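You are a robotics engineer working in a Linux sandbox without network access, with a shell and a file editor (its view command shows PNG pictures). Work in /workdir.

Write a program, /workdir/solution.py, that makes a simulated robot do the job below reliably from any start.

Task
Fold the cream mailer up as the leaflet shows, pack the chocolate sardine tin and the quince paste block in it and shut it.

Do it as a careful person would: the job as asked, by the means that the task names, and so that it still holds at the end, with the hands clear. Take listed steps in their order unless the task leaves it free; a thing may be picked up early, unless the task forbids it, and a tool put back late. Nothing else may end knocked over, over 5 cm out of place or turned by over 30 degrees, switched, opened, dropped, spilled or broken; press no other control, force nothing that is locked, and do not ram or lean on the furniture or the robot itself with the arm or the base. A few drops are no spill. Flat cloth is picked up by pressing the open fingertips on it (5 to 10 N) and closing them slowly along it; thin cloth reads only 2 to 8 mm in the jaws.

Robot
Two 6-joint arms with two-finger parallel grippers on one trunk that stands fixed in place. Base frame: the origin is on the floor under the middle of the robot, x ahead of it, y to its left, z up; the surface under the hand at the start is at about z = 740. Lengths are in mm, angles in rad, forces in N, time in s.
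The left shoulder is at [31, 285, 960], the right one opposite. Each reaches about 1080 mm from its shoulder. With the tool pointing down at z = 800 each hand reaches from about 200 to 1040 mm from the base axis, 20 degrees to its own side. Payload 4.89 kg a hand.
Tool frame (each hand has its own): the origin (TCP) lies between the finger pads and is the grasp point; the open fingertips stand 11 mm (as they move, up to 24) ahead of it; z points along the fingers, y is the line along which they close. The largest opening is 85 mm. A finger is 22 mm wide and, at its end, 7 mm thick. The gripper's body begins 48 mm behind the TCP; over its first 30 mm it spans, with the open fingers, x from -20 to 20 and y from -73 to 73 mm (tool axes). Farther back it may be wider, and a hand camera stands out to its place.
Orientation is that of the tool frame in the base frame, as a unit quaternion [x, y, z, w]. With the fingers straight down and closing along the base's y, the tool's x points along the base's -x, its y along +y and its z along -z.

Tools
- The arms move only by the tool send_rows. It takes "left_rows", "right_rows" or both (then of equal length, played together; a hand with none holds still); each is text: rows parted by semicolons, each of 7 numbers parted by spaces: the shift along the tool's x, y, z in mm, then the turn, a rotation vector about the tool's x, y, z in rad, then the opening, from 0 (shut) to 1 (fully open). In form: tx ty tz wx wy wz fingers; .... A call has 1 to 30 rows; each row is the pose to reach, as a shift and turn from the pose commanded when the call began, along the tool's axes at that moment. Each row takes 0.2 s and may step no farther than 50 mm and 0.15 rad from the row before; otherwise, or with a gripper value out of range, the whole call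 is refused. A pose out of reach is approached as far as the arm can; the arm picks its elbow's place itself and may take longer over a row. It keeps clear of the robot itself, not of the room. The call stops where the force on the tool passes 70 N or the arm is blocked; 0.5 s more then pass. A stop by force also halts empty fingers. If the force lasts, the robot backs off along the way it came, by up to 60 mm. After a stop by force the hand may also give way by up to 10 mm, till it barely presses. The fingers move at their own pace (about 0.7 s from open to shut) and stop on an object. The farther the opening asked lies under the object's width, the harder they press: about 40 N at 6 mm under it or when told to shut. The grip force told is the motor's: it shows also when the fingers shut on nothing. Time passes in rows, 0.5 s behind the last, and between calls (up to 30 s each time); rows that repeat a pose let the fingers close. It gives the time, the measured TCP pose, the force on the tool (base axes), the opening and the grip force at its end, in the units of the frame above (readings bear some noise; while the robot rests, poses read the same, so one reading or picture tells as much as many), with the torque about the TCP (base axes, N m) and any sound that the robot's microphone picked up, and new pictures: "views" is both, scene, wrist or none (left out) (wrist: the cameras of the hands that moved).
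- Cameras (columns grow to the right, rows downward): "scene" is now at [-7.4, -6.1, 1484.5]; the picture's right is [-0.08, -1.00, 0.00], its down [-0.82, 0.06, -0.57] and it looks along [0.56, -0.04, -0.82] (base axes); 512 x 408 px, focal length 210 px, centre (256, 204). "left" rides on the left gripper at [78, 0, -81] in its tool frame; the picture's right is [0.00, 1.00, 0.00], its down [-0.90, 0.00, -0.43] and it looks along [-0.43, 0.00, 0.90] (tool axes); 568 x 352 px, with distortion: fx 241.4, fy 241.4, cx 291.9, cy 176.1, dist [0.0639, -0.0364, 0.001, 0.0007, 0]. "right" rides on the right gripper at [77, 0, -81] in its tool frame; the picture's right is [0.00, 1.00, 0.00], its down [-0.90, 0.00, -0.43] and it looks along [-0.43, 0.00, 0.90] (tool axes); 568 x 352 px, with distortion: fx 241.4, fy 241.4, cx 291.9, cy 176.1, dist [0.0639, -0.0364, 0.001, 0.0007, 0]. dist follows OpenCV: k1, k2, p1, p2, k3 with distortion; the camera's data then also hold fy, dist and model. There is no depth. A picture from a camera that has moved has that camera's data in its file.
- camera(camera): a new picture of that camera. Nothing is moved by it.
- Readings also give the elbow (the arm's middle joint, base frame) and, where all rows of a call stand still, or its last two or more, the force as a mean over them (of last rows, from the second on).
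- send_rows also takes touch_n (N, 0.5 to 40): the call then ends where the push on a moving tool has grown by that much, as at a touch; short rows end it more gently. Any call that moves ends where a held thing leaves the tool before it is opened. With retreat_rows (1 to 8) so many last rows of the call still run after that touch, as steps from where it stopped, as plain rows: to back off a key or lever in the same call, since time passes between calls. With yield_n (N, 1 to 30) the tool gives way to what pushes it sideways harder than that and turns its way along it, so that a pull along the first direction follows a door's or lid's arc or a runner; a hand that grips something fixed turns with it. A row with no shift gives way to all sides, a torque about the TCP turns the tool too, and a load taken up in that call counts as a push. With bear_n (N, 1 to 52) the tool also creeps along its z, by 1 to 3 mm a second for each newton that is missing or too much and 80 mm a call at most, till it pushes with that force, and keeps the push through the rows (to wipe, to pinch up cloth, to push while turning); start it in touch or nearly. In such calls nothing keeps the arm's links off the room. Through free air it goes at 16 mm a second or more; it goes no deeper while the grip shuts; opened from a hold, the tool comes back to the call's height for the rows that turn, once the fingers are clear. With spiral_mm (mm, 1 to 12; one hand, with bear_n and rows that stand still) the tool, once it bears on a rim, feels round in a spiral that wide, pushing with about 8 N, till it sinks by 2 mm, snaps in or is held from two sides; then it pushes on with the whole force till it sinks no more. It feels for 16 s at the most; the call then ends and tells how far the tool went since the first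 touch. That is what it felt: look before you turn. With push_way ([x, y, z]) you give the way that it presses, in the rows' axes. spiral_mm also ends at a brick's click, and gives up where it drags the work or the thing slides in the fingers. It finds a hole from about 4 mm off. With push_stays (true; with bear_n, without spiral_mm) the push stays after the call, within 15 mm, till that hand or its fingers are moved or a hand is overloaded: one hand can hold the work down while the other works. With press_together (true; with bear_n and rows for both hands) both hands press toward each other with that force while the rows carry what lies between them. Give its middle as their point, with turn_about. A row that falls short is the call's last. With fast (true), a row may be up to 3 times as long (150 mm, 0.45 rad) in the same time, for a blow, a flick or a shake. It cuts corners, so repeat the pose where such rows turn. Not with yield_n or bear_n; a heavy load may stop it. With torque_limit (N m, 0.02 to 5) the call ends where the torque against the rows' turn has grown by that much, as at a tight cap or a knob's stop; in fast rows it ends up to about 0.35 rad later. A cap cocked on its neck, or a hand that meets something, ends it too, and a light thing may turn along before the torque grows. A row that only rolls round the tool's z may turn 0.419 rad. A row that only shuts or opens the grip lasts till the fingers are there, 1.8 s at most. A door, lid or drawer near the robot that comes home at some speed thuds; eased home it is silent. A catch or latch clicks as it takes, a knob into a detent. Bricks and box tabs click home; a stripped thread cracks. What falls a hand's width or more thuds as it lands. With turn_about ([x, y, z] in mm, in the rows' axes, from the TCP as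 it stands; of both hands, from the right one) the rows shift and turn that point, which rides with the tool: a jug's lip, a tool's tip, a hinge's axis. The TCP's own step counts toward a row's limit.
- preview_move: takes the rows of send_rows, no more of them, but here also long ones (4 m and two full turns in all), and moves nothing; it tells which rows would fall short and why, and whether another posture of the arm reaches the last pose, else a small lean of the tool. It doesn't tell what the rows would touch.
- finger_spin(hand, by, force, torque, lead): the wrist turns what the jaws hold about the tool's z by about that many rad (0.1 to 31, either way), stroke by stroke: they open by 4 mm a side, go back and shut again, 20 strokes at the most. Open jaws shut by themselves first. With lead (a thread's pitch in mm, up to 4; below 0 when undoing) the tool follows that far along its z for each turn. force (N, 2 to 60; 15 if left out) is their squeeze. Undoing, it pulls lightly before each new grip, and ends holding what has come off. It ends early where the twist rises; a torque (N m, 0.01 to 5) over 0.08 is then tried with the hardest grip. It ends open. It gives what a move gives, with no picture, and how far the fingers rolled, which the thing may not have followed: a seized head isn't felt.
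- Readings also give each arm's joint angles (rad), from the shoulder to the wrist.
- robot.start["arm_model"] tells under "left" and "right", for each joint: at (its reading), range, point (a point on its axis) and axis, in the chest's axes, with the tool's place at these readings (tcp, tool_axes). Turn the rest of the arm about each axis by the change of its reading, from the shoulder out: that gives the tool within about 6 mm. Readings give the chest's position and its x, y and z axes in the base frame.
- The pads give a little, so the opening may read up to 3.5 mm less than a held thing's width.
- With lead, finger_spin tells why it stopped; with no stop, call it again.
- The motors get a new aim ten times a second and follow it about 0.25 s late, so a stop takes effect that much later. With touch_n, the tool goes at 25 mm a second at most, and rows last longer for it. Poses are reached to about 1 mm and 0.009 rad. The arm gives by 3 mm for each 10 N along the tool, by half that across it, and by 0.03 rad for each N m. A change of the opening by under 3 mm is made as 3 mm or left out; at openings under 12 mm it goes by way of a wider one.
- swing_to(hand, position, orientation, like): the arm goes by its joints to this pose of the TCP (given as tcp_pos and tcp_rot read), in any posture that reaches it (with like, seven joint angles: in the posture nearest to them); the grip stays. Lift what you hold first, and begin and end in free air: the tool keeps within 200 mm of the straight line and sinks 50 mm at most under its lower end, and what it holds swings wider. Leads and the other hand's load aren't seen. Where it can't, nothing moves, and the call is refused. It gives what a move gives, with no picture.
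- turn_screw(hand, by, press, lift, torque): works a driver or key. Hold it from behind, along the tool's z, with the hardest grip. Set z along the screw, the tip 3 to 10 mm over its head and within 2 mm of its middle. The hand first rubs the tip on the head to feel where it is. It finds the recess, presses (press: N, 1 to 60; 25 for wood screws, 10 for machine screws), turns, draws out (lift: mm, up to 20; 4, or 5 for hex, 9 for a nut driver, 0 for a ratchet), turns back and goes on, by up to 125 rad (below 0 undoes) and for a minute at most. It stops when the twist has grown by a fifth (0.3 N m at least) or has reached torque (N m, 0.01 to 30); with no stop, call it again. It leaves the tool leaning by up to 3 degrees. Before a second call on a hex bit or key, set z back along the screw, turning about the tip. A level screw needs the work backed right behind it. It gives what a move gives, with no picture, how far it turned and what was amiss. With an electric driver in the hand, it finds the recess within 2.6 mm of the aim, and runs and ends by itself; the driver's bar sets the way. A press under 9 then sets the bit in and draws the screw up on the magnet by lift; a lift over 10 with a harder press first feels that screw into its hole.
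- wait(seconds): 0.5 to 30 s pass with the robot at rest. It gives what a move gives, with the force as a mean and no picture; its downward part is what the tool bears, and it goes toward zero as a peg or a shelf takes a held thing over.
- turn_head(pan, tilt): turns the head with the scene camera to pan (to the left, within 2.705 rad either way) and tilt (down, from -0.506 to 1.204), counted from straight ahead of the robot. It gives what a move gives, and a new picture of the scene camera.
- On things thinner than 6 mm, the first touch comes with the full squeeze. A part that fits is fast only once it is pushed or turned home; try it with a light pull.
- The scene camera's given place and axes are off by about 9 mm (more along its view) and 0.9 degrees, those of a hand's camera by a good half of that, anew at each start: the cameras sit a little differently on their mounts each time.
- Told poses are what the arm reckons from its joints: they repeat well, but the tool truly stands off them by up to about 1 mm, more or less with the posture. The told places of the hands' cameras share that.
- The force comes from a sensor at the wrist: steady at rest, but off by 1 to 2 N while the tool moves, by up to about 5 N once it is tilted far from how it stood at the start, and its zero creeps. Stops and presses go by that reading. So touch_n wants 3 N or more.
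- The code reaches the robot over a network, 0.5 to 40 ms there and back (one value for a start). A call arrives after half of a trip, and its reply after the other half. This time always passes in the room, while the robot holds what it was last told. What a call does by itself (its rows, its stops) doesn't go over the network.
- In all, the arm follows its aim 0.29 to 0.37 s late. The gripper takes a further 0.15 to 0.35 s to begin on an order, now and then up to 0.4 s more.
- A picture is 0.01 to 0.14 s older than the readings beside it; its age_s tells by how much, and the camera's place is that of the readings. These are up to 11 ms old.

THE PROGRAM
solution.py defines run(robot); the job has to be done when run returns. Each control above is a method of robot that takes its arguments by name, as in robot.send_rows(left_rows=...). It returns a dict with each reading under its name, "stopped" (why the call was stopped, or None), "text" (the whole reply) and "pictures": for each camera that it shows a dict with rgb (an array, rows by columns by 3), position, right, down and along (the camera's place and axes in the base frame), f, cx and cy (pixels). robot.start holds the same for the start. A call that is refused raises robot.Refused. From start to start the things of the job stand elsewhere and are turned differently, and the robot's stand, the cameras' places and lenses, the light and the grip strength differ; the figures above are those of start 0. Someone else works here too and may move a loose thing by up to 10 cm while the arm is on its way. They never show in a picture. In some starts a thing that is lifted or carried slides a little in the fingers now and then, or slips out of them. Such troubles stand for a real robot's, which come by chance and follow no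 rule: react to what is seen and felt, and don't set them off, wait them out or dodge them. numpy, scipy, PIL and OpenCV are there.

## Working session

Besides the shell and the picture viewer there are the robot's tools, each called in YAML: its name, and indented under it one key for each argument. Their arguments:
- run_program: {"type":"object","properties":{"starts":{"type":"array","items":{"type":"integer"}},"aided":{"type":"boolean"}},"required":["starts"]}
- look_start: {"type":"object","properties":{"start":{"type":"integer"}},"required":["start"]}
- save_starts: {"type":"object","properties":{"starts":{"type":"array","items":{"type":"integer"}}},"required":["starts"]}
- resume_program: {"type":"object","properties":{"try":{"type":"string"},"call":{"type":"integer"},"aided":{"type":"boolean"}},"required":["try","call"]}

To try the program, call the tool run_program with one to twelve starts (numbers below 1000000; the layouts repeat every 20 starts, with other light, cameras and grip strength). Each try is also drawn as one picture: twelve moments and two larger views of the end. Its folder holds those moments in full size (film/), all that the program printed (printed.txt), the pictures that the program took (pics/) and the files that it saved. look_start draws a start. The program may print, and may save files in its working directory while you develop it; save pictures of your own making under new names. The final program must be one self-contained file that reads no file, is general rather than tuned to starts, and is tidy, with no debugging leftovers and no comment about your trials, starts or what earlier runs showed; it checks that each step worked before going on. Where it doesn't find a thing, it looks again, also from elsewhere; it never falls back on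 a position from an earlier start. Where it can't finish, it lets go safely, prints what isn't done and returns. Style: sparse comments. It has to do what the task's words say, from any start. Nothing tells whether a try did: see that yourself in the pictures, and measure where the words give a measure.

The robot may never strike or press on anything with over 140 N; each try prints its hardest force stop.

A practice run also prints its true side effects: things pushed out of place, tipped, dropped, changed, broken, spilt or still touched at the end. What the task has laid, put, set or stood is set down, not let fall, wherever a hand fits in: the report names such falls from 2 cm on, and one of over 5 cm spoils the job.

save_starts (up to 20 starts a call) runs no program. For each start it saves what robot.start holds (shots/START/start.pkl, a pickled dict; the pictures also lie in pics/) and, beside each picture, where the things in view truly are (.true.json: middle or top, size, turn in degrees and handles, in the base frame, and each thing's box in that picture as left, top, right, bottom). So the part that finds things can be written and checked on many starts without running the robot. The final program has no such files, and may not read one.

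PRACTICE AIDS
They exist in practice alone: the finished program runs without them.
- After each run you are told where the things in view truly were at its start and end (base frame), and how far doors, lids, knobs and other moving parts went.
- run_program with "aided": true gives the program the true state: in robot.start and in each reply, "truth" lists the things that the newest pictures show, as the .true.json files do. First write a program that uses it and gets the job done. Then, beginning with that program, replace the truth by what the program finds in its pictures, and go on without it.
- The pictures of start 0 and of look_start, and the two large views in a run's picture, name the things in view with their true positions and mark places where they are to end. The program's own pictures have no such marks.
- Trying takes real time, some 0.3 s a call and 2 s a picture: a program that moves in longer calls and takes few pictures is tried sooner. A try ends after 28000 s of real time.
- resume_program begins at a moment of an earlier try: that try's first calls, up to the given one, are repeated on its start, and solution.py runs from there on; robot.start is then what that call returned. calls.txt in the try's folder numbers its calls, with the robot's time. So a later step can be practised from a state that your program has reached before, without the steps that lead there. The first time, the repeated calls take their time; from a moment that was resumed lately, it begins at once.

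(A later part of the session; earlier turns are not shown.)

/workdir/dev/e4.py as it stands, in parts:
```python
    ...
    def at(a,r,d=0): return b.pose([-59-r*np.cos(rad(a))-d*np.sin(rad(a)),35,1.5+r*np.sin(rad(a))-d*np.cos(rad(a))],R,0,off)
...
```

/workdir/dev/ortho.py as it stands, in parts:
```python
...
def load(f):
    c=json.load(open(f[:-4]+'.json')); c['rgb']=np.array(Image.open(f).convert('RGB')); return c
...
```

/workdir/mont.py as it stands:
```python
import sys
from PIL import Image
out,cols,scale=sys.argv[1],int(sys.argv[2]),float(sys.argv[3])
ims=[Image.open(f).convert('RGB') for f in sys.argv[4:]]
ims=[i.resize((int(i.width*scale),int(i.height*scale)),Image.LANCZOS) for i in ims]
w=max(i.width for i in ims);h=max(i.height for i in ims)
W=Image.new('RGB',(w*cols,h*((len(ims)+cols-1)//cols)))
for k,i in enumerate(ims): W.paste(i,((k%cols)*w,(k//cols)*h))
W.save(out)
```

View /tmp/m.png

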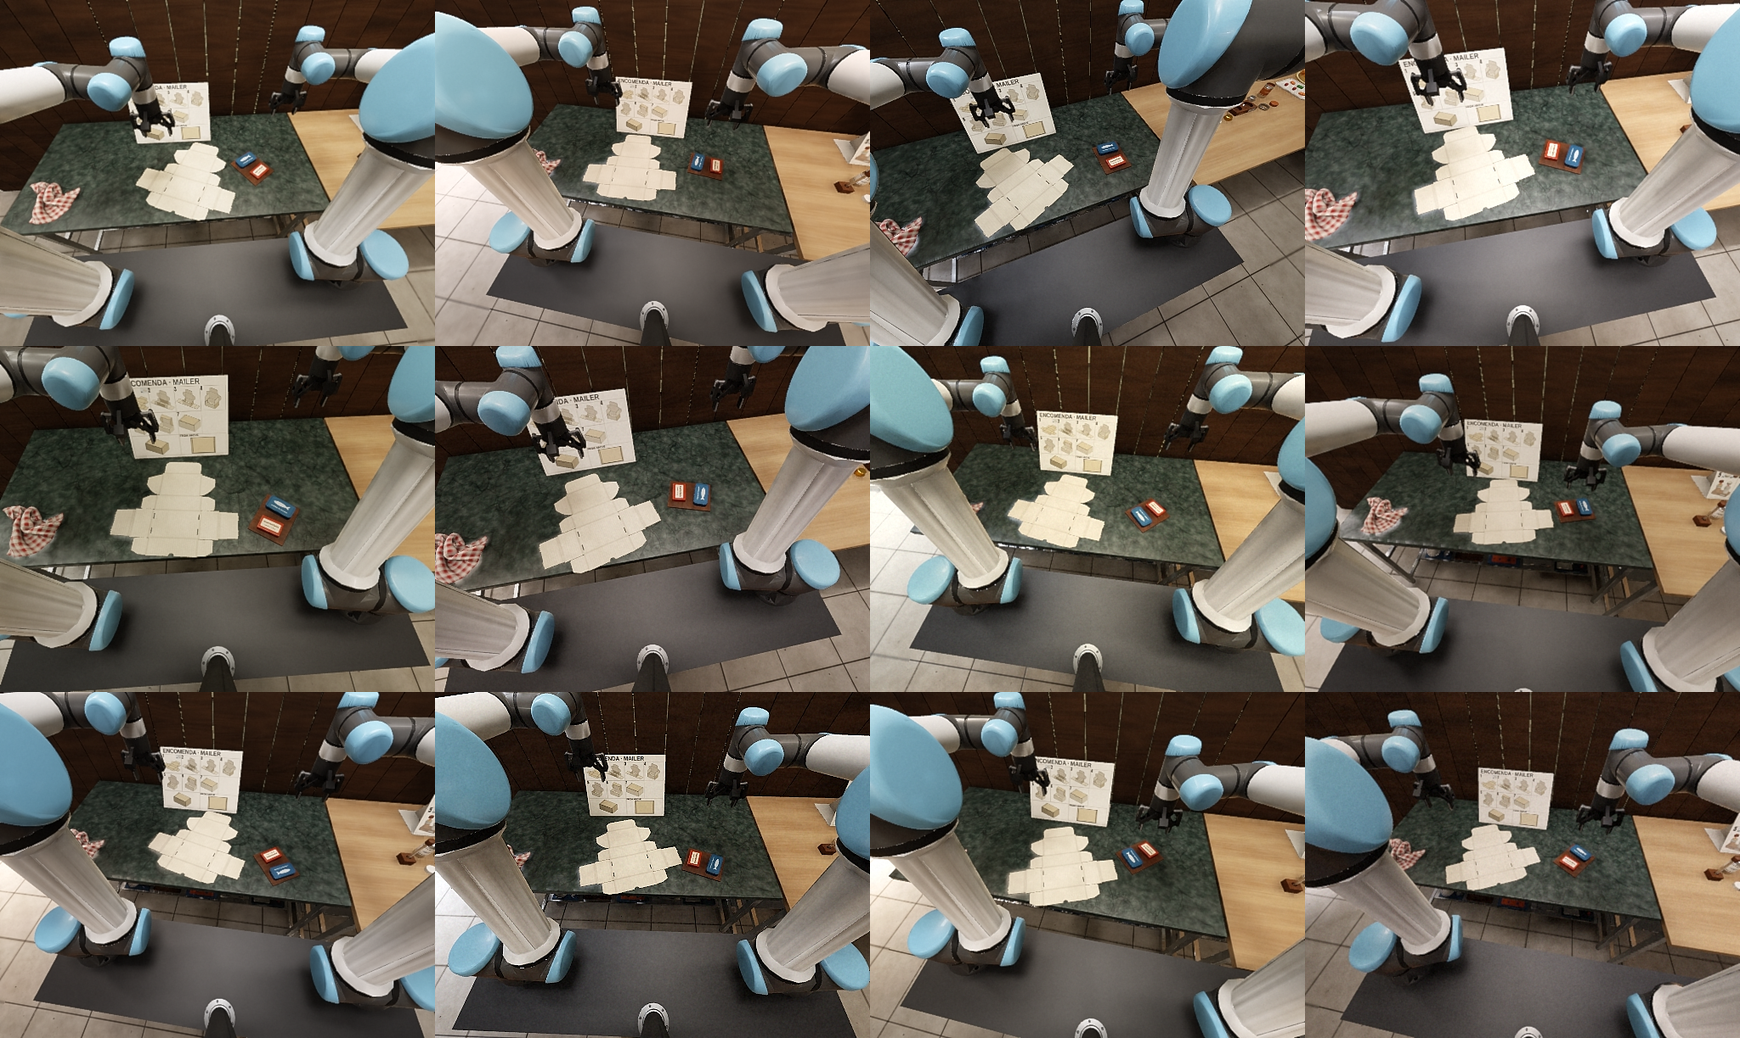

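```bash
cd /workdir && cat runs/016_start1/printed.txt; cat runs/015_start13/printed.txt | tail -30; tail -22 runs/015_start13/solution.py; tail -30 runs/014_start13/printed.txt
```

```text
#3 hold L[-150.3 34.8 7.9] F[-0.9 0.3 0.4] R[19.6 19.7 8.9] F[-7.8 -6.0 27.9] M[0 0 1] y-87 t0 
#10 push -124.5 L[-138.8 35.2 0.7] F[-7.5 -1.0 1.5] M[1 -0 1] y-87 t0 
#11 up L[-117.1 34.9 46.1] F[-0.3 0.5 0.1] M[2 -0 1] y-87 t0 fw=1
#12 down L[-145.9 34.7 20.1] F[0.2 -0.0 0.5] M[2 -0 1] y-87 t0 fw=1
#20 push -123.0 L[-138.0 34.9 -0.1] F[-9.1 -1.1 2.6] M[2 -0 1] y-87 t0 
#21 up L[-119.9 34.9 45.6] F[-10.7 0.2 4.7] M[3 -0 1] y-87 t0 fw=41
#22 down L[-145.9 34.6 20.3] F[0.2 -0.2 0.7] M[3 -0 1] y-87 t0 fw=17
0 to 147.0 [-14.2 -1.1 16.6] rest 75.8
10 to 148.1 [-13.0 -1.2 14.8] held [-8.1 -0.6 8.9] rest 90.0
20 to 150.8 [-9.8 -0.3 10.8] held [-7.8 0.1 8.3] rest 90.8
30 to 150.8 [-8.4 -0.7 9.2] held [-7.0 -0.1 8.2] rest 90.8
60 to 151.0 [-9.8 -1.1 9.3] held [-7.5 0.3 8.0] held [-6.8 0.6 8.1] rest 90.8
120 to 150.6 [-8.3 -0.5 9.4] held [-7.3 -0.3 7.9] held [-6.7 -0.1 8.4] held [-6.4 -0.1 8.1] held [-6.1 0.1 7.8] rest 90.8
90.8
90.8
90.8
to 88.0 [-3.3 1.0 0.2] 75:74(2.1) 60:60(0.7) 45:47(0.6) 30:43(0.8) 20:43(0.9) later 43.2
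to 88.3 [-3.4 1.8 0.1] 75:74(2.3) 60:60(1.0) 45:47(0.6) 30:46(0.7) 20:46(0.8) later 45.9
to 88.1 [-3.2 1.7 -0.1] held [-2.6 2.2 -0.4] 75:74(1.7) 60:60(0.9) 45:51(0.6) 30:51(0.7) 20:51(0.6) later 50.7
to 118.3 [-2.6 -0.4 0.6] 105:103(1.2) 90:89(1.3) 75:74(0.7) 60:60(0.5) 45:60(0.4) later 60.2
to 137.5 [-4.0 -0.7 2.9] 125:124(1.0) 110:108(1.4) 95:94(0.6) 80:79(0.0) 65:71(0.2) later 71.2
to 137.4 [-4.0 -0.9 3.4] held [-3.6 -0.6 3.3] 125:123(0.5) 110:108(1.0) 95:94(-0.0) 80:82(-0.2) 65:82(0.6) later 81.9
to 148.6 [-8.2 1.1 12.3] 140:139(0.8) 125:125(1.1) 110:110(0.6) 95:95(0.0) 80:85(0.0) later 85.0
to 161.2 [-10.8 3.3 29.0] 155:154(2.9) 140:140(0.5) 125:124(-0.2) 110:109(0.5) 95:94(-0.9) later 93.6


def run(robot):
    b = Rig(robot); b.frame()
    D = axes([0,0,-1],[-1,0,0])
    FW=lambda:b.T['cream mailer front wall']['now']
    R=turn([0,1,0],-25)@D; off=np.array([-11,0,0])
    b.move(left=b.pose([-150,35,40],R,0,off),rest=1)
    def at(a,r,d=0): return b.pose([-59-r*np.cos(rad(a))-d*np.sin(rad(a)),35,1.5+r*np.sin(rad(a))-d*np.cos(rad(a))],R,0,off)
    b.move(left=b.pose([-140,35,11],R,0,off),rest=1)
    b.move(left=[b.pose([-121,35,11],R,0,off),at(20,60,1.5),at(30,58,1.5)],step=4)
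    a0=30
    for a,hold in ((90,0),(90,0),(90,20),(120,0),(140,0),(140,20),(155,0),(170,0)):
        if a==155:
            RH = turn([0,1,0],35) @ turn([1,0,0],15) @ D
            b.move(right=b.pose([20,20,20],RH)); b.move(right=b.pose([50,20,20],RH));b.move(right=b.pose([50,20,0],RH), step=3, rest=2)
        b.move(left=[at(q,58,1.5) for q in range(a0,a+1,5)],step=8,rest=1); s='to %.1f %s'%(FW(),fmt(b.force('left')))
        if hold: b.note(robot.wait(seconds=hold)); s+=' held %s'%fmt(b.force('left'))
        for q0 in range(a,a-70,-15):
            a0=max(q0-15,20)
            b.move(left=[at(q,58,1.5) for q in range(q0,a0-1,-5)],step=8,rest=1); s+=' %d:%.0f(%.1f)'%(a0,FW(),b.force('left')@[-np.sin(rad(a0)),0,-np.cos(rad(a0))])
        b.note(robot.wait(seconds=15)); print(s,'later %.1f'%FW())
/workdir/runs/014_start13 True
#2  L[-150.1 35.7 6.0] F[-0.5 0.9 0.0] R[20.9 19.3 8.9] F[-2.3 -2.9 24.9] M[0 0 1] y-90 t0 fw=15
#3  L[-122.5 35.5 24.2] F[-6.5 -0.2 -0.3] R[20.9 19.3 8.9] F[-1.4 -3.1 25.0] M[0 0 1] y-90 t0 fw=33
#4 to 45 L[-113.0 35.6 36.2] F[-5.0 1.7 -0.3] M[0 0 1] y-90 t0 fw=46
#5   rel L[-125.4 35.6 10.2] F[-0.6 1.0 -0.5] M[0 0 1] y-90 t0 fw=24
#6 to 60 L[-99.7 35.3 45.7] F[-2.5 -0.4 -2.8] M[0 0 1] y-90 t0 fw=59
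#7   rel L[-120.2 35.3 24.5] F[-1.3 1.0 -0.5] M[0 0 1] y-90 t0 fw=35
#8 to 75 L[-85.8 35.1 52.2] F[-3.7 1.0 -1.5] M[0 0 1] y-90 t0 fw=73
#9   rel L[-120.2 35.4 24.0] F[0.1 1.2 -0.9] M[1 0 1] y-90 t0 fw=35
#10 to 90 L[-70.9 35.3 54.9] F[-3.7 1.7 -0.9] M[1 0 1] y-90 t0 fw=88
#11   rel L[-111.2 35.6 36.3] F[-0.5 0.7 -0.7] M[1 0 1] y-90 t0 fw=47
#12 to 105 L[-55.8 35.2 53.7] F[-3.1 1.7 0.5] M[1 0 1] y-90 t0 fw=103
#13   rel L[-99.2 35.6 46.1] F[-0.5 1.6 -0.6] M[1 0 1] y-90 t0 fw=60
#14 to 120 L[-41.6 34.8 48.2] F[-2.7 -0.5 1.0] M[1 0 1] y-90 t0 fw=119
#15   rel L[-85.7 35.3 52.0] F[-0.7 1.0 -0.7] M[1 0 1] y-90 t0 fw=74
#16 to 135 L[-29.4 35.3 39.3] F[-2.3 1.7 1.3] M[1 0 1] y-90 t0 fw=134
#17   rel L[-70.9 35.1 54.7] F[-1.0 1.1 -1.3] M[1 0 1] y-90 t0 fw=88
#17 wait  M[1 0 1] y-90 t0 fw=89
#17 wait  M[1 0 1] y-90 t0 fw=89
#17 wait  M[1 0 1] y-90 t0 fw=89
```

View /workdir/runs/016_start1/film.png

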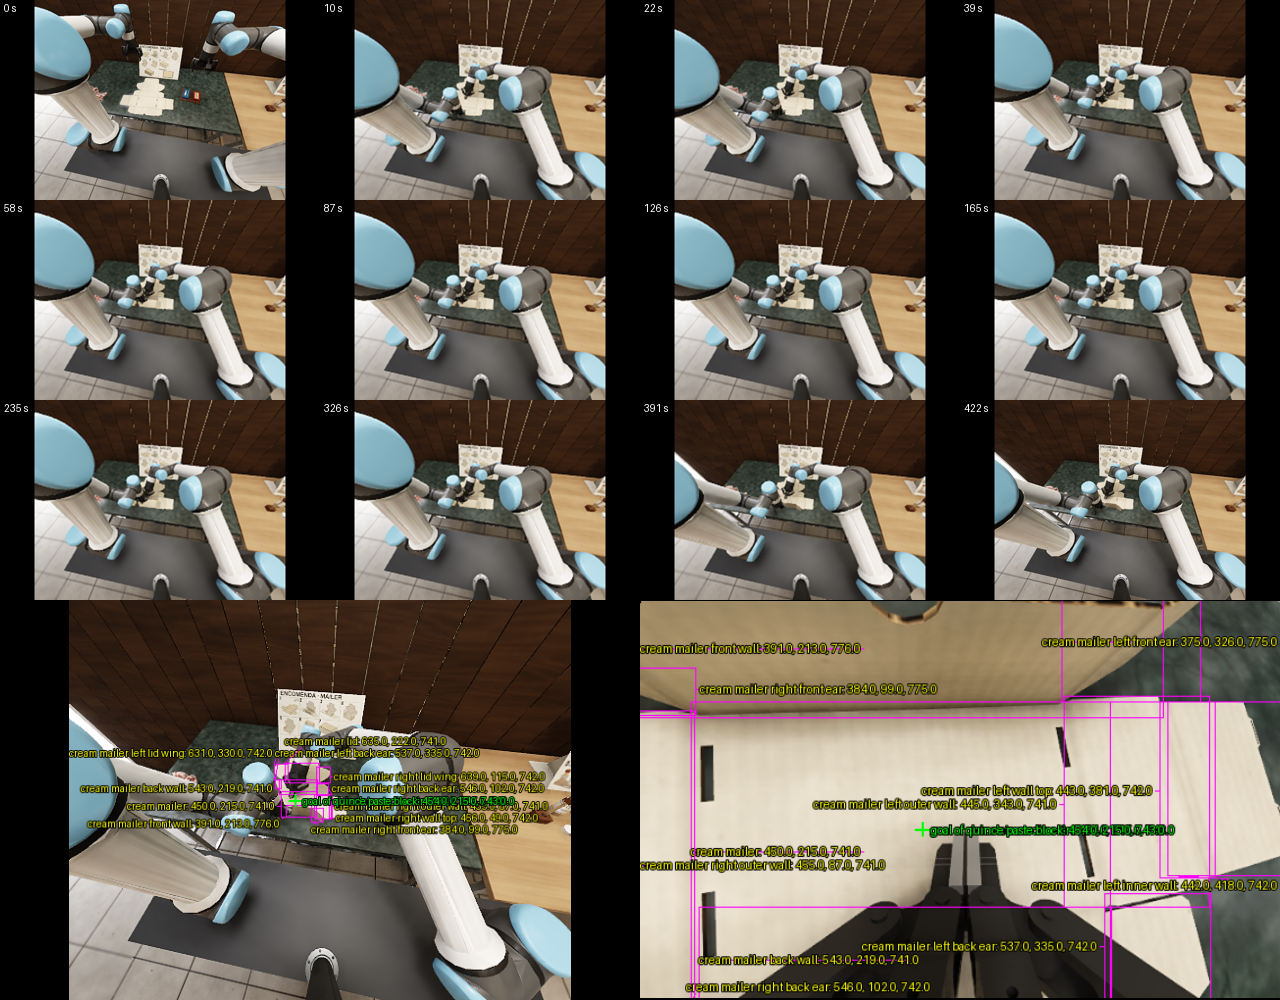

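```bash
cd /workdir && diff runs/016_start1/solution.py solution.py; cat lg.py; python3 lg.py runs/016_start1/log.txt left 22 32; cat runs/016_start1/calls.txt | sed -n 20,34p; ls runs/016_start1/film
```

```text
import sys,re
t=open(sys.argv[1]).read().split('--- call ')[1:]
h=sys.argv[2]; a,b=int(sys.argv[3]),int(sys.argv[4])
for c in t:
    n=int(c.split()[0])
    if a<=n<=b:
        g=lambda k:(re.search(h+'_'+k+': (.*)',c) or [0,''])[1]
        print(n,g('tcp_pos'),g('tcp_rot'),g('contact_force'),g('opening'),g('grip_force'),' | '.join(l[:150] for l in c.split('\n')[1:] if l and not re.match(r'(left|right|time|chest|head)',l)))
22 [296.4, 240.9, 784.1] [-0.027, 1.0, 0.001, 0.001] [0.2, -0.2, 0.7] 0.0 24.4 
23 [289.5, 240.9, 787.6] [-0.027, 0.998, 0.002, 0.058] [0.3, -0.3, 0.3] 0.0 24.7 
24 [290.2, 240.6, 784.7] [-0.027, 0.998, 0.002, 0.057] [0.5, -0.3, 0.7] 0.0 24.4 
25 [320.5, 242.9, 793.7] [-0.027, 0.998, 0.002, 0.053] [-14.0, 0.9, 6.3] 0.0 20.6 
26 [409.3, 247.0, 787.0] [-0.027, 0.998, 0.002, 0.055] [-14.1, -1.8, 16.6] 0.0 20.9 
27 [341.1, 243.5, 803.6] [-0.027, 0.998, 0.003, 0.057] [0.1, 0.6, 0.4] 0.0 24.4 
28 [409.3, 246.9, 786.0] [-0.027, 0.998, 0.002, 0.056] [-12.9, -1.9, 14.8] 0.0 20.4 
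29 [341.3, 243.1, 803.4] [-0.027, 0.998, 0.003, 0.057] [0.4, -0.3, 0.8] 0.0 24.0 
30 [410.2, 247.2, 784.5] [-0.027, 0.998, 0.002, 0.055] [-9.8, -0.8, 10.8] 0.0 20.7 
31 [341.1, 243.7, 803.2] [-0.027, 0.998, 0.002, 0.057] [0.3, -0.3, 0.8] 0.0 24.5 
32 [410.3, 247.3, 784.5] [-0.027, 0.998, 0.001, 0.056] [-8.4, -1.1, 9.2] 0.0 20.4 
20 24.8 s send_rows
21 27.6 s send_rows
22 29.8 s send_rows
23 30.8 s send_rows
24 31.6 s send_rows
25 34.4 s send_rows
26 39.4 s send_rows
27 43.6 s send_rows
28 47.8 s send_rows
29 58.4 s wait
30 62.6 s send_rows
31 66.8 s send_rows
32 87.3 s wait
33 91.5 s send_rows
34 95.7 s send_rows
00_0s.png
01_10s.png
02_22s.png
03_39s.png
04_58s.png
05_87s.png
06_126s.png
07_165s.png
08_235s.png
09_326s.png
10_391s.png
11_422s.png
```

```bash
cd /workdir && awk '/--- call 23/,/--- call 24/' runs/016_start1/log.txt; awk '/--- call 26/,/--- call 27/' runs/016_start1/log.txt | grep -v right
```

```text
--- call 23
time: 30.8
left_tcp_pos: [289.5, 240.9, 787.6]
left_tcp_rot: [-0.027, 0.998, 0.002, 0.058]
left_contact_force: [0.3, -0.3, 0.3]
left_wrist_torque: [0.07, 0.05, 0.02]
left_opening: 0.0
left_grip_force: 24.7
left_joint angles: [0.213, 0.003, 0.0, 2.786, 2.901, 1.602, 0.265]
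left_elbow: [59.8, 412.9, 1384.9]
left hand out of reach, approached as far as the arm can: row 2 (row 2: the arm would meet the robot's body; short by 6.0 mm and 0.105 rad)
right_tcp_pos: [478.5, 229.1, 767.7]
right_tcp_rot: [0.014, 0.946, 0.12, -0.301]
right_contact_force: [-1.7, -4.6, 26.3]
right_wrist_torque: [0.06, -0.01, -0.1]
right_opening: 0.0
right_grip_force: 21.0
right_joint angles: [0.651, 1.025, 0.0, 1.04, 1.693, 1.012, 0.572]
right_elbow: [345.0, -194.0, 1181.0]
left joints allow a turn about the tool's z of: [3.316, -2.793]
chest position: [-0.4, -0.4, 959.9]
chest axes: [[1.0, 0.0, 0.0004], [0.0, 1.0, 0.0003], [-0.0004, -0.0003, 1.0]]
head pan, tilt: [0.176, 0.984]
--- call 24
--- call 26
time: 39.4
left_tcp_pos: [409.3, 247.0, 787.0]
left_tcp_rot: [-0.027, 0.998, 0.002, 0.055]
left_contact_force: [-14.1, -1.8, 16.6]
left_wrist_torque: [0.07, 0.05, 0.0]
left_opening: 0.0
left_grip_force: 20.9
left_joint angles: [0.122, 0.206, 0.0, 2.527, 2.84, 1.592, 0.175]
left_elbow: [145.0, 402.8, 1375.9]
left joints allow a turn about the tool's z of: [3.142, -2.793]
chest position: [-0.8, -0.4, 959.9]
chest axes: [[1.0, 0.0, 0.0008], [0.0, 1.0, 0.0004], [-0.0008, -0.0004, 1.0]]
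head pan, tilt: [0.176, 0.984]
--- call 27
```

```bash
cd /workdir && for r in 007 008 009 010; do echo $r; ls runs/${r}_start13/pics | grep png | tr '\n' ' '; done; cat dev/e3.py; python3 mont.py /tmp/m.png 2 1.5 $(ls runs/007_start13/pics/*.png runs/008_start13/pics/*.png | grep -v 000_ | head -6)
```

```text
007
000_left.png 000_right.png 000_scene.png 002_left.png 002_right.png 002_scene.png 012_left.png 012_scene.png 008
000_left.png 000_right.png 000_scene.png 004_right.png 006_right.png 009_right.png 011_right.png 014_right.png 016_right.png 018_right.png 009
000_left.png 000_right.png 000_scene.png 002_left.png 002_right.png 002_scene.png 010
000_left.png 000_right.png 000_scene.png 002_left.png 002_right.png 002_scene.png import pickle
def run(robot):
    b = Rig(robot); b.frame()
    D = axes([0,0,-1],[-1,0,0])
    RC = axes([0,0.9,-0.43],[0,-0.43,-0.9])
    RC = axes([0,0.9,-0.43],[0,0.43,0.9])
    RC = axes([0,0.9,-0.1],[0,0,1])
    out=[]
    b.move(left=b.pose([0,60,150],D), right=b.pose([0,-120,210],RC,1), rest=3)
    for R,g in ((D,0),(turn([0,0,1],-90)@D,0),(turn([0,0,1],-90)@D,1),(D,1)):
        b.move(left=b.pose([0,60,150],R,g), rest=5); b.show()
        out.append((b.r['left_tcp_pos'],b.r['left_tcp_rot'],b.cam('right')))
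    for R,g in ((D,0),(turn([0,0,1],-90)@D,0),(turn([0,0,1],-90)@D,1)):
        b.move(left=b.pose([0,60,150],R,g), right=b.pose([0,-45,130],RC,1),rest=5); b.show()
        out.append((b.r['left_tcp_pos'],b.r['left_tcp_rot'],b.cam('right')))
    pickle.dump(out,open('g.pkl','wb'))
```

View /tmp/m.png

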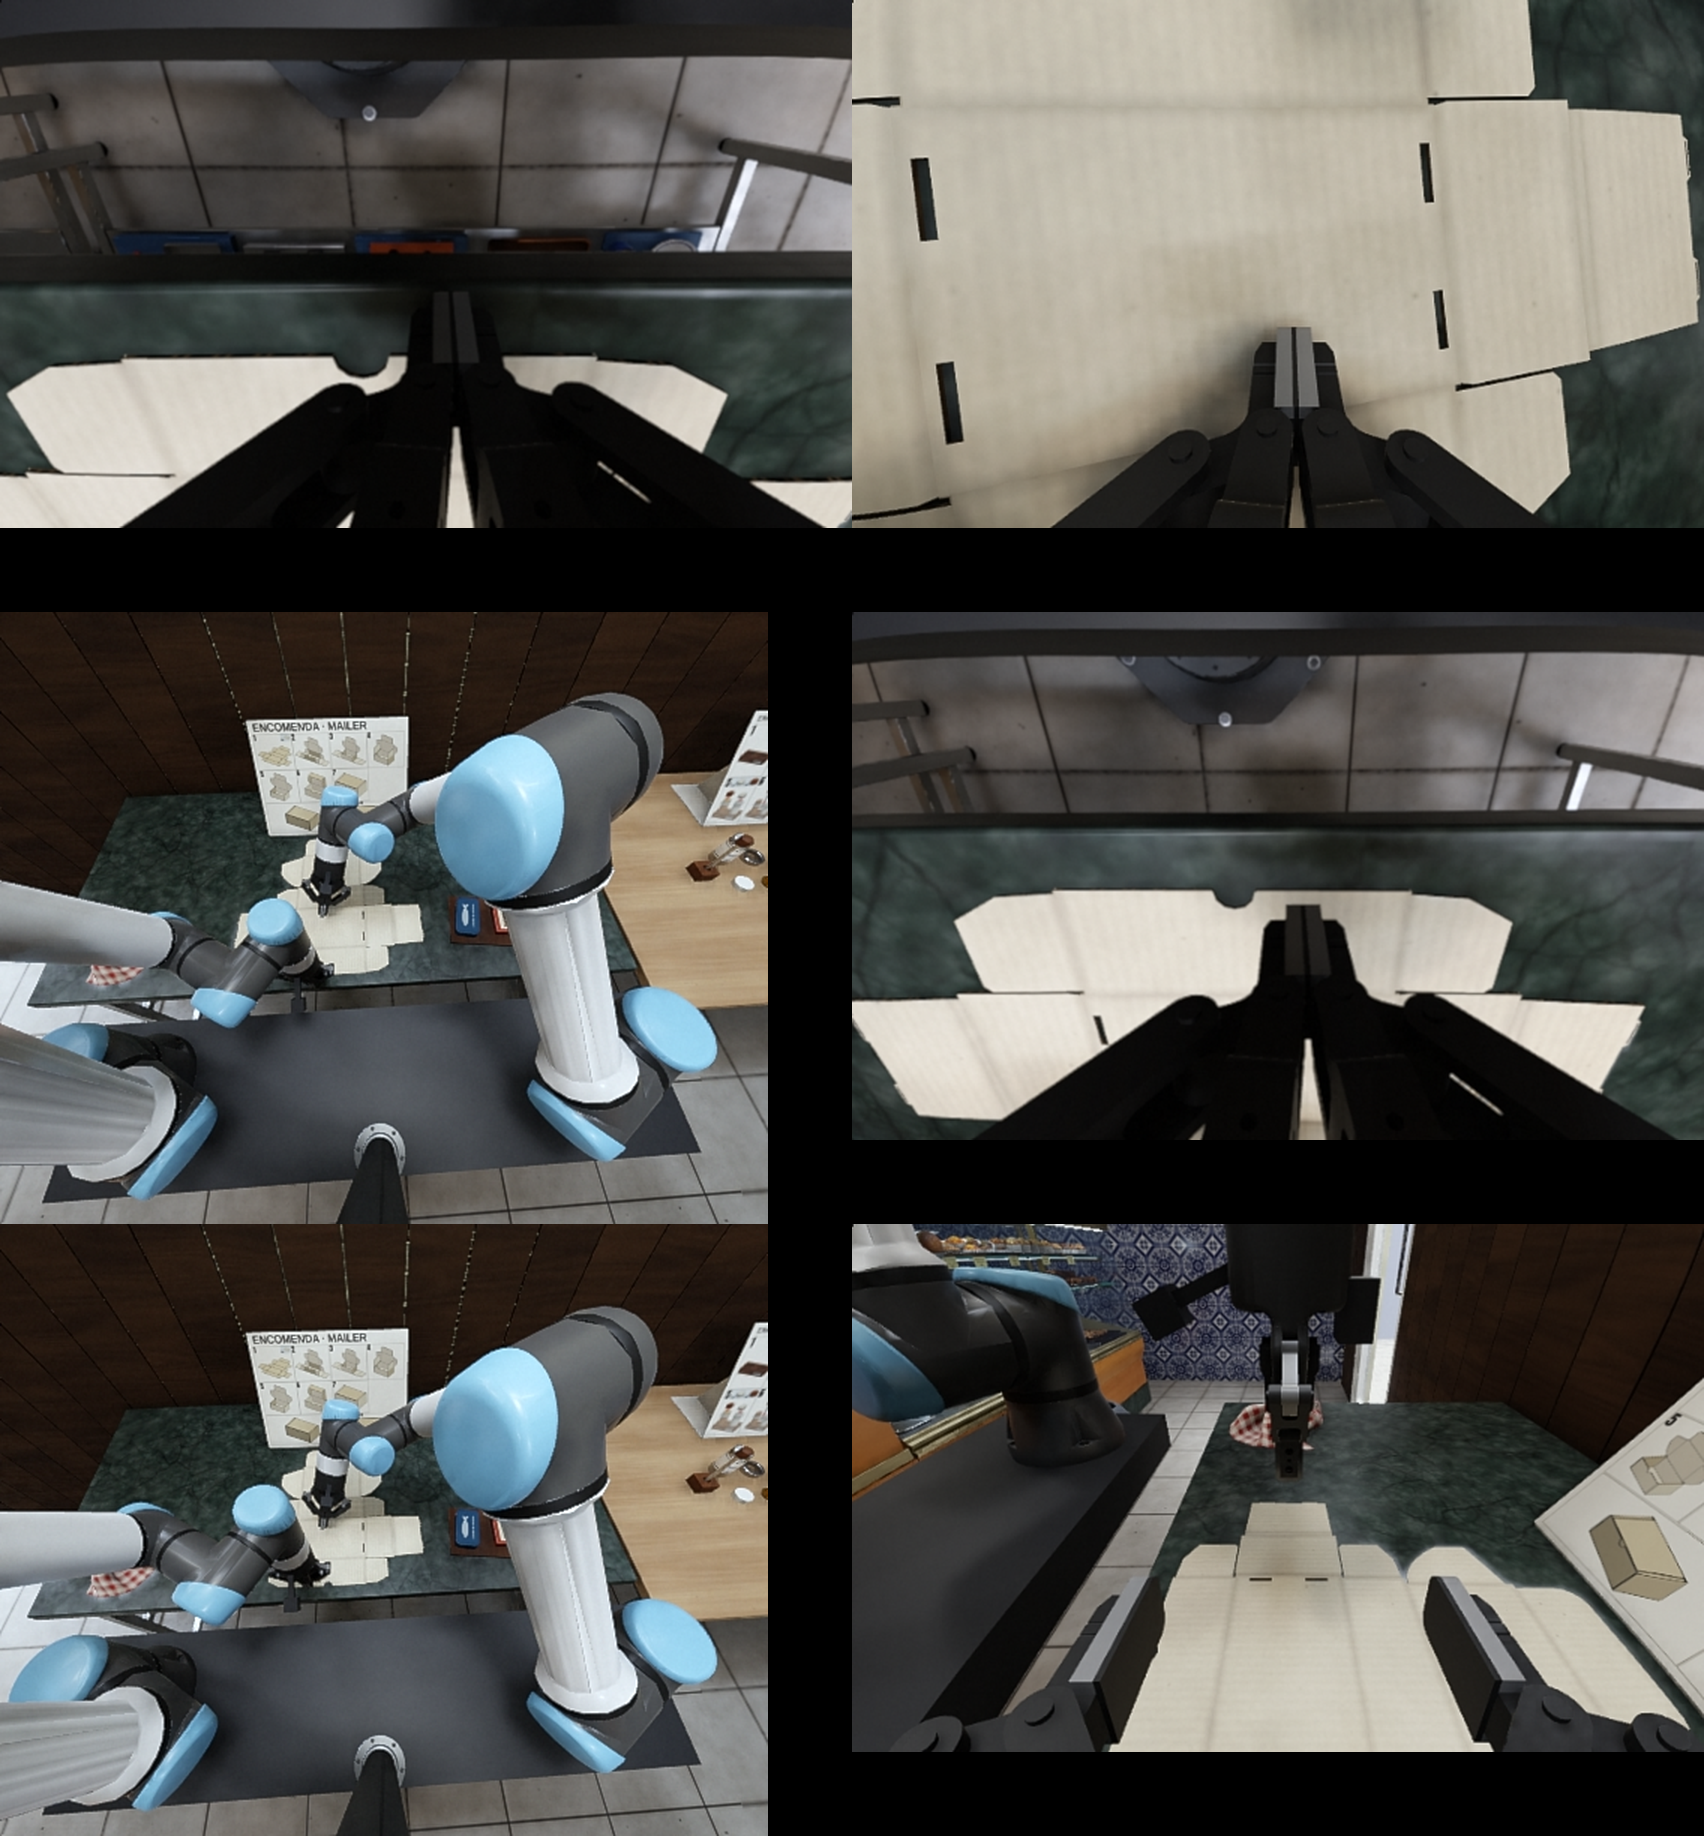

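```bash
cd /workdir && python3 mont.py /tmp/m.png 2 1.2 runs/008_start13/pics/{006,009,016,018}_right.png; cat > /tmp/p.py <<'E'
import sys; sys.path.insert(0,'dev')
from ortho import *
c=load('runs/007_start13/pics/012_scene.png')
def back(c,u,v,z):
    d=np.array(c['along'])+np.array(c['right'])*(u-c['cx'])/c['f']+np.array(c['down'])*(v-c['cy'])/c['f']
    p=np.array(c['position']); return p+d*(z-p[2])/d[2]
for u,v in ((300,1627-1224),(495,1615-1224),(698,1762-1224),(43,1812-1224),(380,1755-1224)):
    print(back(c,u/1.5,v/1.5,797.5).round())
print(back(c,300/1.5,(1610-1224)/1.5,740).round(),back(c,30/1.5,(1617-1224)/1.5,740).round(),back(c,125/1.5,(1410-1224)/1.5,740).round())
E
python3 /tmp/p.py
```

```text
[146. 159. 798.]
[ 145. -250.  798.]
[-128. -540.  798.]
[-123.  557.  798.]
[-82.   6. 798.]
[199. 175. 740.] [222. 789. 740.] [907. 796. 740.]
```

View /tmp/m.png

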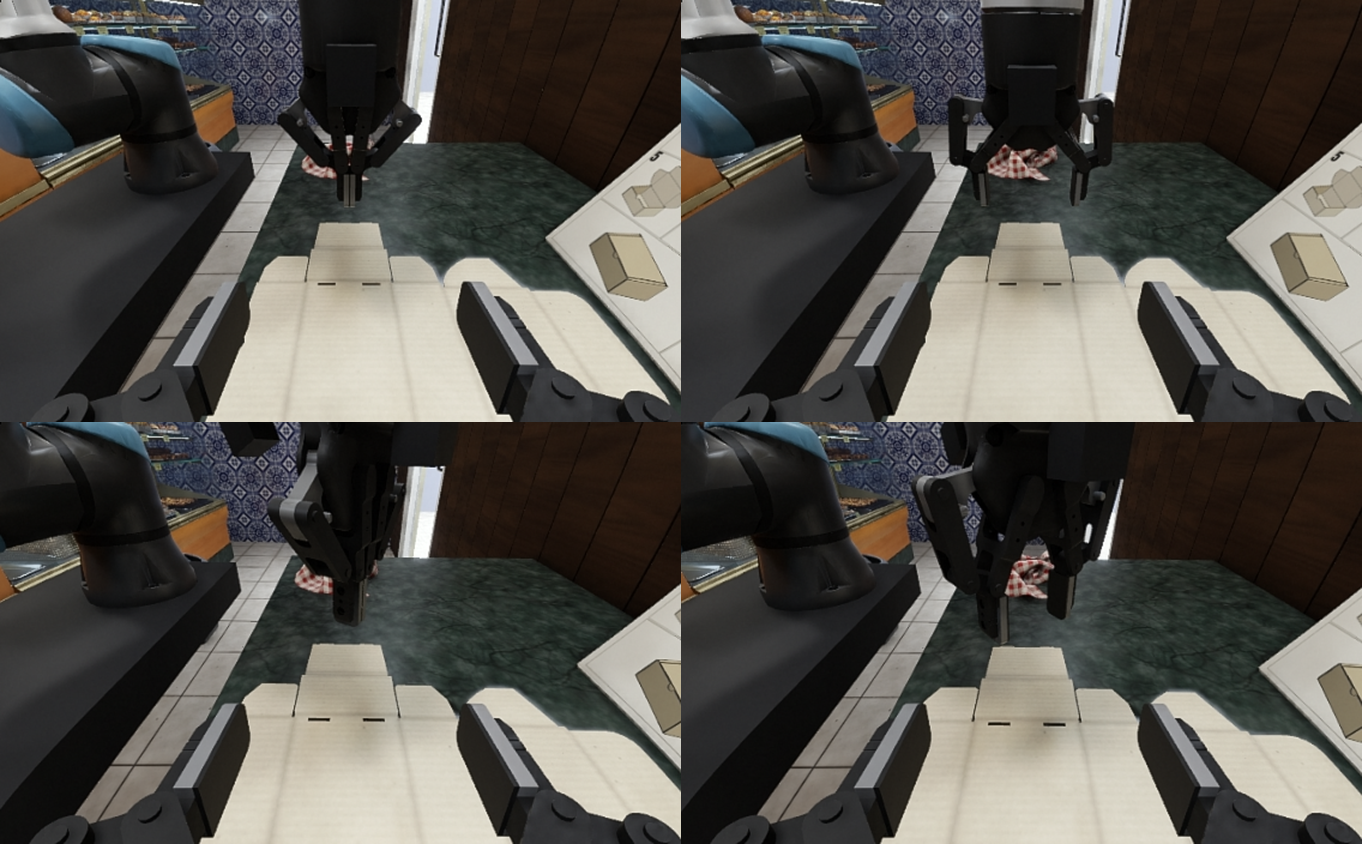

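```bash
cd /workdir
cat > dev/geo.py <<'E'
import numpy as np, pickle, json, cv2
from scipy.spatial.transform import Rotation as Rot
rad=np.radians
def unit(v):
    v=np.asarray(v,float); return v/np.linalg.norm(v)
def axes(z,x):
    z=unit(z); x=unit(np.asarray(x,float)-z*np.dot(x,z)); return np.c_[x,np.cross(z,x),z]
def turn(axis,deg): return Rot.from_rotvec(unit(axis)*rad(deg)).as_matrix()
def tip_ahead(g): return 11+0.92*(np.sqrt(57.15**2-(42.5*g-4.9)**2)-43)
def hand(lx,ly,cam):
    "tool whose wrist leans lx deg toward +x and ly deg toward +y; camera toward azimuth cam"
    a=np.hypot(lx,ly)
    R=axes([0,0,-1],[np.cos(rad(cam)),np.sin(rad(cam)),0])
    return R if a==0 else turn([-ly,lx,0],a)@R
def rect(x0,x1,y0,y1): return [(x0,y0),(x1,y0),(x1,y1),(x0,y1)]
PAN={'base':(None,None,None,rect(-59,59,-93,93)),'front':('base',(-59,0),(-1,0),rect(-128,-59,-90,90)),'back':('base',(59,0),(1,0),rect(59,128,-90,90)),
 'lid':('back',(128,0),(1,0),rect(128,242.5,-82.5,82.5)),'tuck':('lid',(242.5,0),(1,0),[(242.5,-77),(285,-77),(299,-71),(305,-57),(305,57),(299,71),(285,77),(242.5,77)])}
for s,n in((1,'L'),(-1,'R')):
    f=lambda P,k=1:[(k*x,s*y) for x,y in P]
    ear=[(62,90),(126,90),(124,119),(109,144.5),(62,144.5)]
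    PAN['fe'+n]=('front',(0,90*s),(0,s),f(ear,-1)); PAN['be'+n]=('back',(0,90*s),(0,s),f(ear))
    PAN['wing'+n]=('lid',(0,82.5*s),(0,s),f([(130,82.5),(233,82.5),(213,141),(178,141),(155,128),(140,112),(132,96)]))
    PAN['out'+n]=('base',(0,93*s),(0,s),f(rect(-60.5,60.5,93,162))); PAN['top'+n]=('out'+n,(0,162*s),(0,s),f(rect(-56.5,56.5,162,169)))
    PAN['in'+n]=('top'+n,(0,169*s),(0,s),f([(-56.5,169),(56.5,169),(53.3,235),(-53.3,235)]))
def frames(A):
    F={}
    for n,(par,h,d,_) in PAN.items():
        if par is None: F[n]=(np.eye(3),np.zeros(3)); continue
        R=turn([d[1],-d[0],0],A.get(n,0)); h=np.array([*h,1.5]); P,t=F[par]
        F[n]=(P@R,t+P@(h-R@h))
    return F
GR={}
for n,(_,_,_,poly) in PAN.items():
    poly=np.array(poly,np.float32); pts=[]
    for a,b in zip(poly,np.roll(poly,1,0)):
        k=int(np.linalg.norm(a-b)/3)+2; pts+=list(a+(b-a)*np.linspace(0,1,k)[:,None])
    lo,hi=poly.min(0),poly.max(0)
    pts+=[(x,y) for x in np.arange(lo[0],hi[0],7) for y in np.arange(lo[1],hi[1],7) if cv2.pointPolygonTest(poly,(float(x),float(y)),False)>0]
    GR[n]=np.c_[np.array(pts),np.full(len(pts),1.5)]
def cloud(A):
    return {n:GR[n]@R.T+t for n,(R,t) in frames(A).items()}
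def sbox(q,lo,hi):
    lo,hi=np.array(lo,float),np.array(hi,float); d=np.abs(q-(lo+hi)/2)-(hi-lo)/2
    return np.linalg.norm(np.maximum(d,0),axis=1)+np.minimum(d.max(1),0)
def slink(q,a,b,r,hx):
    a,b=np.array(a,float),np.array(b,float); p=q[:,1:]-a; t=np.clip(p@(b-a)/((b-a)@(b-a)),0,1)
    d=np.c_[np.linalg.norm(p-t[:,None]*(b-a),axis=1)-r,np.abs(q[:,0])-hx]
    return np.linalg.norm(np.maximum(d,0),axis=1)+np.minimum(d.max(1),0)
def gsd(P,tip,R,g,pads=True):
    "signed distance of points to the hand, by part"
    q=(P-tip)@R; q[:,2]*=-1; q[:,1]=np.abs(q[:,1]); w=42.5*g; e=23.8-tip_ahead(g); yk=57+11*g; hk=88+4*g
    d={'link':np.minimum.reduce([sbox(q,(-13,w,42),(13,w+28,54)),slink(q,(w+25,48),(yk,hk),7,13),slink(q,(yk,hk),(30,107-e),7,13),slink(q,(w+7,44),(13,100-e),6,20)]),
       'body':np.minimum(sbox(q,(-25,-38,88-e),(25,38,130-e)),np.maximum(np.hypot(q[:,0],q[:,1])-38,np.maximum(122-e-q[:,2],q[:,2]-320))),
       'box':sbox(q,(-57,-18,110-e),(-30,18,147-e)),
       'cam':np.minimum(sbox(q,(65,-21,113-e),(100,21,143-e)),sbox(q,(35,-8,133-e),(70,8,160-e)))}
    if pads: d['pad']=np.minimum(sbox(q,(-11,w,0),(11,w+6.5,38)),sbox(q,(-8,w,7),(8,w+13,42)))
    return d
def clear(A,tip,R,g=0,touch=(),skip=()):
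    best=(1e9,'')
    for n,P in cloud(A).items():
        if n in skip: continue
        for k,d in gsd(P,np.array(tip,float),R,g,n not in touch).items():
            best=min(best,(d.min()-1.5,n+'/'+k))
    return best
def hand_points(tip,R,g):
    w=42.5*g; e=23.8-tip_ahead(g); yk=57+11*g; hk=88+4*g; Q=[]
    for s in(1,-1):
        for x in(-1,1):
            for (a,b,hx) in (((w+6,0),(w+13,38),11),((w+30,46),(yk+6,hk),13),((yk+6,hk),(37,125),13),((w+7,44),(13,100),20)):
                Q+=[(x*hx,s*(a[0]+(b[0]-a[0])*t),a[1]+(b[1]-a[1])*t) for t in np.linspace(0,1,6)]
        Q+=[(x,s*21,h-e) for x in(65,82,100) for h in(113,128,143)]+[(-57,s*18,h-e) for h in(110,128,147)]
    Q+=[(38*np.cos(a),38*np.sin(a),h) for a in np.arange(0,6.28,.52) for h in range(122,321,22)]
    Q=np.array(Q); Q[:,2]*=-1
    return Q@R.T+tip
def hands_clear(a,b):
    return min(min(d.min() for d in gsd(hand_points(*a),np.array(b[0],float),b[1],b[2]).values()),min(d.min() for d in gsd(hand_points(*b),np.array(a[0],float),a[1],a[2]).values()))
AM=pickle.load(open('/workdir/shots/0/start.pkl','rb'))['arm_model']
J=[0,1,3,4,5,6]
class Arm:
    def __init__(s,h):
        m=AM[h]; s.h=h; s.at=np.array(m['at'])[J]; s.rng=np.array(m['range'])[J]; s.pt=np.array(m['point'])[J]+[0,0,960]; s.ax=np.array(m['axis'])[J]; s.ax/=np.linalg.norm(s.ax,axis=1)[:,None]
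        s.tcp=np.array(m['tcp'])+[0,0,960]; s.R0=np.array(m['tool_axes']).T
        s.K=[np.array([[0,-a[2],a[1]],[a[2],0,-a[0]],[-a[1],a[0],0]]) for a in s.ax]
    def fk(s,q):
        R=np.eye(3); t=np.zeros(3); P=[];A=[]
        for p,a,K,d in zip(s.pt,s.ax,s.K,q-s.at):
            P.append(R@p+t); A.append(R@a); Q=np.eye(3)+np.sin(d)*K+(1-np.cos(d))*K@K; t=t+R@(p-Q@p); R=R@Q
        return R@s.tcp+t,R@s.R0,np.array(P),np.array(A)
    def ik(s,p,R,q):
        q=q.copy()
        for _ in range(40):
            t,Q,P,A=s.fk(q); e=np.r_[p-t,300*Rot.from_matrix(R@Q.T).as_rotvec()]
            if np.abs(e).max()<.05: break
            Jm=np.vstack([np.cross(A,t-P).T,300*A.T]); d=np.linalg.solve(Jm.T@Jm+25*np.eye(6),Jm.T@e); q+=d*min(1,.3/np.abs(d).max())
        return q,np.abs(e).max()
    def caps(s,q):
        t,R,P,A=s.fk(q); z=R[:,2]; w=t-242*z; sh=P[1]; side=unit((sh-P[0])*[1,1,0]); el=P[2]
        u=unit(w-P[4])
        return {'base':(P[0]-[0,0,160],P[0]+[0,0,20],62),'sho':(P[0],sh+side*20,62),'upper':(sh,el+side*131,55),'elbow':(el,el+side*150,60),'fore':(el,P[3],42),
                'w1':(P[3]-side*15,P[4],41),'w2':(P[4]-u*15,w,41),'w3':(w-z*15,t-100*z,40),'cam':(t-105*z+R[:,0]*40,t-105*z+R[:,0]*82,24),'grip':(t-68*z+R[:,1]*45,t-68*z-R[:,1]*45,22)}
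def segd(a,b,c,d):
    t=np.linspace(0,1,14)[:,None]; P=a+(b-a)*t; k=np.clip((P-c)@(d-c)/((d-c)@(d-c)),0,1)[:,None]
    return np.linalg.norm(P-c-k*(d-c),axis=1).min()
ARMS={h:Arm(h) for h in('left','right')}
def arm_report(h,q):
    a=ARMS[h]; C=a.caps(q); out={}
    out['joint']=min((min(q[i]-a.rng[i,0],a.rng[i,1]-q[i])*200,'q%d'%i) for i in range(6))
    out['sing']=min((abs(np.sin(q[4]))*200-30,'wrist'),((q[2]-.25)*200,'stretch'))
    out['self']=min((segd(*C[m][:2],*C[n][:2])-C[m][2]-C[n][2],m+'-'+n) for m,ns in(('base',('w1','w2','w3','cam','grip')),('sho',('w1','w2','w3','cam','grip')),('upper',('w1','w2','w3','cam','grip')),('fore',('w3','cam','grip'))) for n in ns)
    t=np.linspace(0,1,8)[:,None]
    out['plat']=min((sbox(C[n][0]+(C[n][1]-C[n][0])*t,(-130,-550,740),(150,550,797.5)).min()-C[n][2],n) for n in('fore','w1','w2','w3','cam','grip'))
    out['table']=min((min(C[n][0][2],C[n][1][2])-C[n][2]-770,n) for n in('fore','w1','w2'))
    return out,C
def pair(CL,CR):
    return min((segd(*a[:2],*b[:2])-a[2]-b[2],m+'-'+n) for m,a in CL.items() if m not in('base','sho') for n,b in CR.items() if n not in('base','sho'))
LAY=[]
for i in range(20):
    for t in json.load(open(f'/workdir/shots/{i}/pics/000_scene.true.json'))['things']:
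        if t['name']=='cream mailer': LAY.append((t['centre'][0],t['centre'][1],t['yaw']+90))
def reach(h,lay,tip,R,g=0,q=None):
    M=turn([0,0,1],lay[2]); Rw=M@R; p=np.array([lay[0],lay[1],740])+M@np.array(tip,float)-Rw[:,2]*tip_ahead(g); a=ARMS[h]
    if q is not None: return a.ik(p,Rw,q)
    q=a.at.copy(); t,Q,_,_=a.fk(q); w=Rot.from_matrix(Q.T@Rw).as_rotvec()
    for k in(.33,.66,1): q,e=a.ik(t+(p-t)*k,Q@Rot.from_rotvec(w*k).as_matrix(),q)
    return q,e
def survey(name,lays=None,**poses):
    worst={}
    for i,lay in enumerate(lays or LAY):
        C={}
        for h,p in poses.items():
            q,e=reach(h,lay,*p); r,C[h]=arm_report(h,q)
            if e>1: r={'ik':(-e,'')}
            for k,v in r.items(): worst.setdefault(h[0].upper()+k,[]).append((*v,i))
        if len(C)==2: worst.setdefault('pair',[]).append((*pair(C['left'],C['right']),i))
    print(name,' '.join('%s=%.0f(%s@%d,n%d)'%(k,*min(v),sum(x[0]<20 for x in v)) for k,v in worst.items() if min(v)[0]<45))
if __name__=='__main__':
    print(len(LAY))
    q=np.array([0.213,0.003,2.786,2.901,1.602,0.265]); print(ARMS['left'].fk(q)[0]); r,CL=arm_report('left',q); print(r)
    r,CR=arm_report('right',np.array([0.651,1.025,1.04,1.693,1.012,0.572])); print(r,pair(CL,CR))
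E
python3 dev/geo.py
```

```text
20
[290.47178972 240.80296906 787.94690309]
{'joint': (np.float64(15.268000000000015), 'q2'), 'sing': (np.float64(169.90264097785914), 'wrist'), 'self': (np.float64(26.08223958161217), 'upper-w2'), 'plat': (np.float64(73.31375021065394), 'cam'), 'table': (np.float64(204.49944999152285), 'w2')}
{'joint': (np.float64(185.954), 'q1'), 'sing': (np.float64(139.57877433769835), 'wrist'), 'self': (np.float64(74.0497914749491), 'fore-w3'), 'plat': (np.float64(312.66225846502437), 'cam'), 'table': (np.float64(147.19839300063984), 'w2')} (np.float64(132.9707377734592), 'w3-cam')
```

```bash
cd /workdir && cat > dev/g1.py <<'E'
import sys; sys.path.insert(0,'dev')
from geo import *
def on(H,u,n,a,r,R,gap=0):
    d=np.array(u)*np.cos(rad(a))+np.array(n)*np.sin(rad(a)); m=-np.array(u)*np.sin(rad(a))+np.array(n)*np.cos(rad(a))
    return np.array(H)+r*d-(1.5+gap+11*abs(m@R[:,0])+6.5*abs(m@R[:,1]))*m
def c(name,A,L=None,R=None,touch=(),skip=()):
    s=name
    if L: s+=' L%.0f %s'%clear(A,*L,touch=touch,skip=skip)
    if R: s+=' R%.0f %s'%clear(A,*R,touch=touch,skip=skip)
    if L and R: s+=' LR%.0f'%hands_clear(L,R)
    survey(s+' |',**{k:v for k,v in(('left',L),('right',R)) if v})
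if __name__=='__main__':
  for HL in (((15,25,9),hand(25,20,180),0),((15,25,9),hand(25,20,90),0)):
    for cam in (-90,180):
      c('lift',{},HL,((-135,-35,0),hand(0,0,cam),0),touch=('base','front'))
      for lean in((-25,0),(-25,-15)):
        R=hand(*lean,cam)
        c('under',{'front':17},HL,((-128,-35,8),R,0),touch=('base','front'))
        c('over',{'front':135},HL,(on((-59,-35,1.5),(-1,0,0),(0,0,1),135,52,R),R,0),touch=('base','front'))
      print()
E
python3 dev/g1.py
```

```text
lift L27 base/link R35 front/link LR94 | Rplat=27(grip@4,n0)
under L27 base/link R25 front/link LR114 | Rplat=-6(grip@4,n4) pair=6(upper-w3@6,n2)
over L21 front/link R35 front/link LR40 | 
under L27 base/link R19 front/link LR130 | Rplat=-9(grip@4,n4) pair=7(upper-w3@12,n1)
over L21 front/link R32 front/link LR58 | 

lift L27 base/link R35 front/link LR84 | 
under L27 base/link R25 front/link LR119 | Rplat=9(cam@4,n6) pair=6(upper-w3@6,n2)
over L21 front/link R36 front/link LR41 | pair=45(cam-grip@4,n0)
under L27 base/link R21 front/link LR133 | Rplat=5(cam@13,n7) pair=7(upper-w3@12,n1)
over L21 front/link R33 front/link LR55 | 

lift L26 base/link R35 front/link LR93 | Rplat=27(grip@4,n0)
under L26 base/link R25 front/link LR122 | Rplat=-6(grip@4,n4) pair=6(upper-w3@6,n2)
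over L14 front/link R35 front/link LR56 | 
under L26 base/link R19 front/link LR130 | Rplat=-9(grip@4,n4) pair=7(upper-w3@12,n1)
over L14 front/link R32 front/link LR59 | 

lift L26 base/link R35 front/link LR95 | 
under L26 base/link R25 front/link LR126 | Rplat=9(cam@4,n6) pair=6(upper-w3@6,n2)
over L14 front/link R36 front/link LR49 | 
under L26 base/link R21 front/link LR130 | Rplat=5(cam@13,n7) pair=7(upper-w3@12,n1)
over L14 front/link R33 front/link LR62 | 
```

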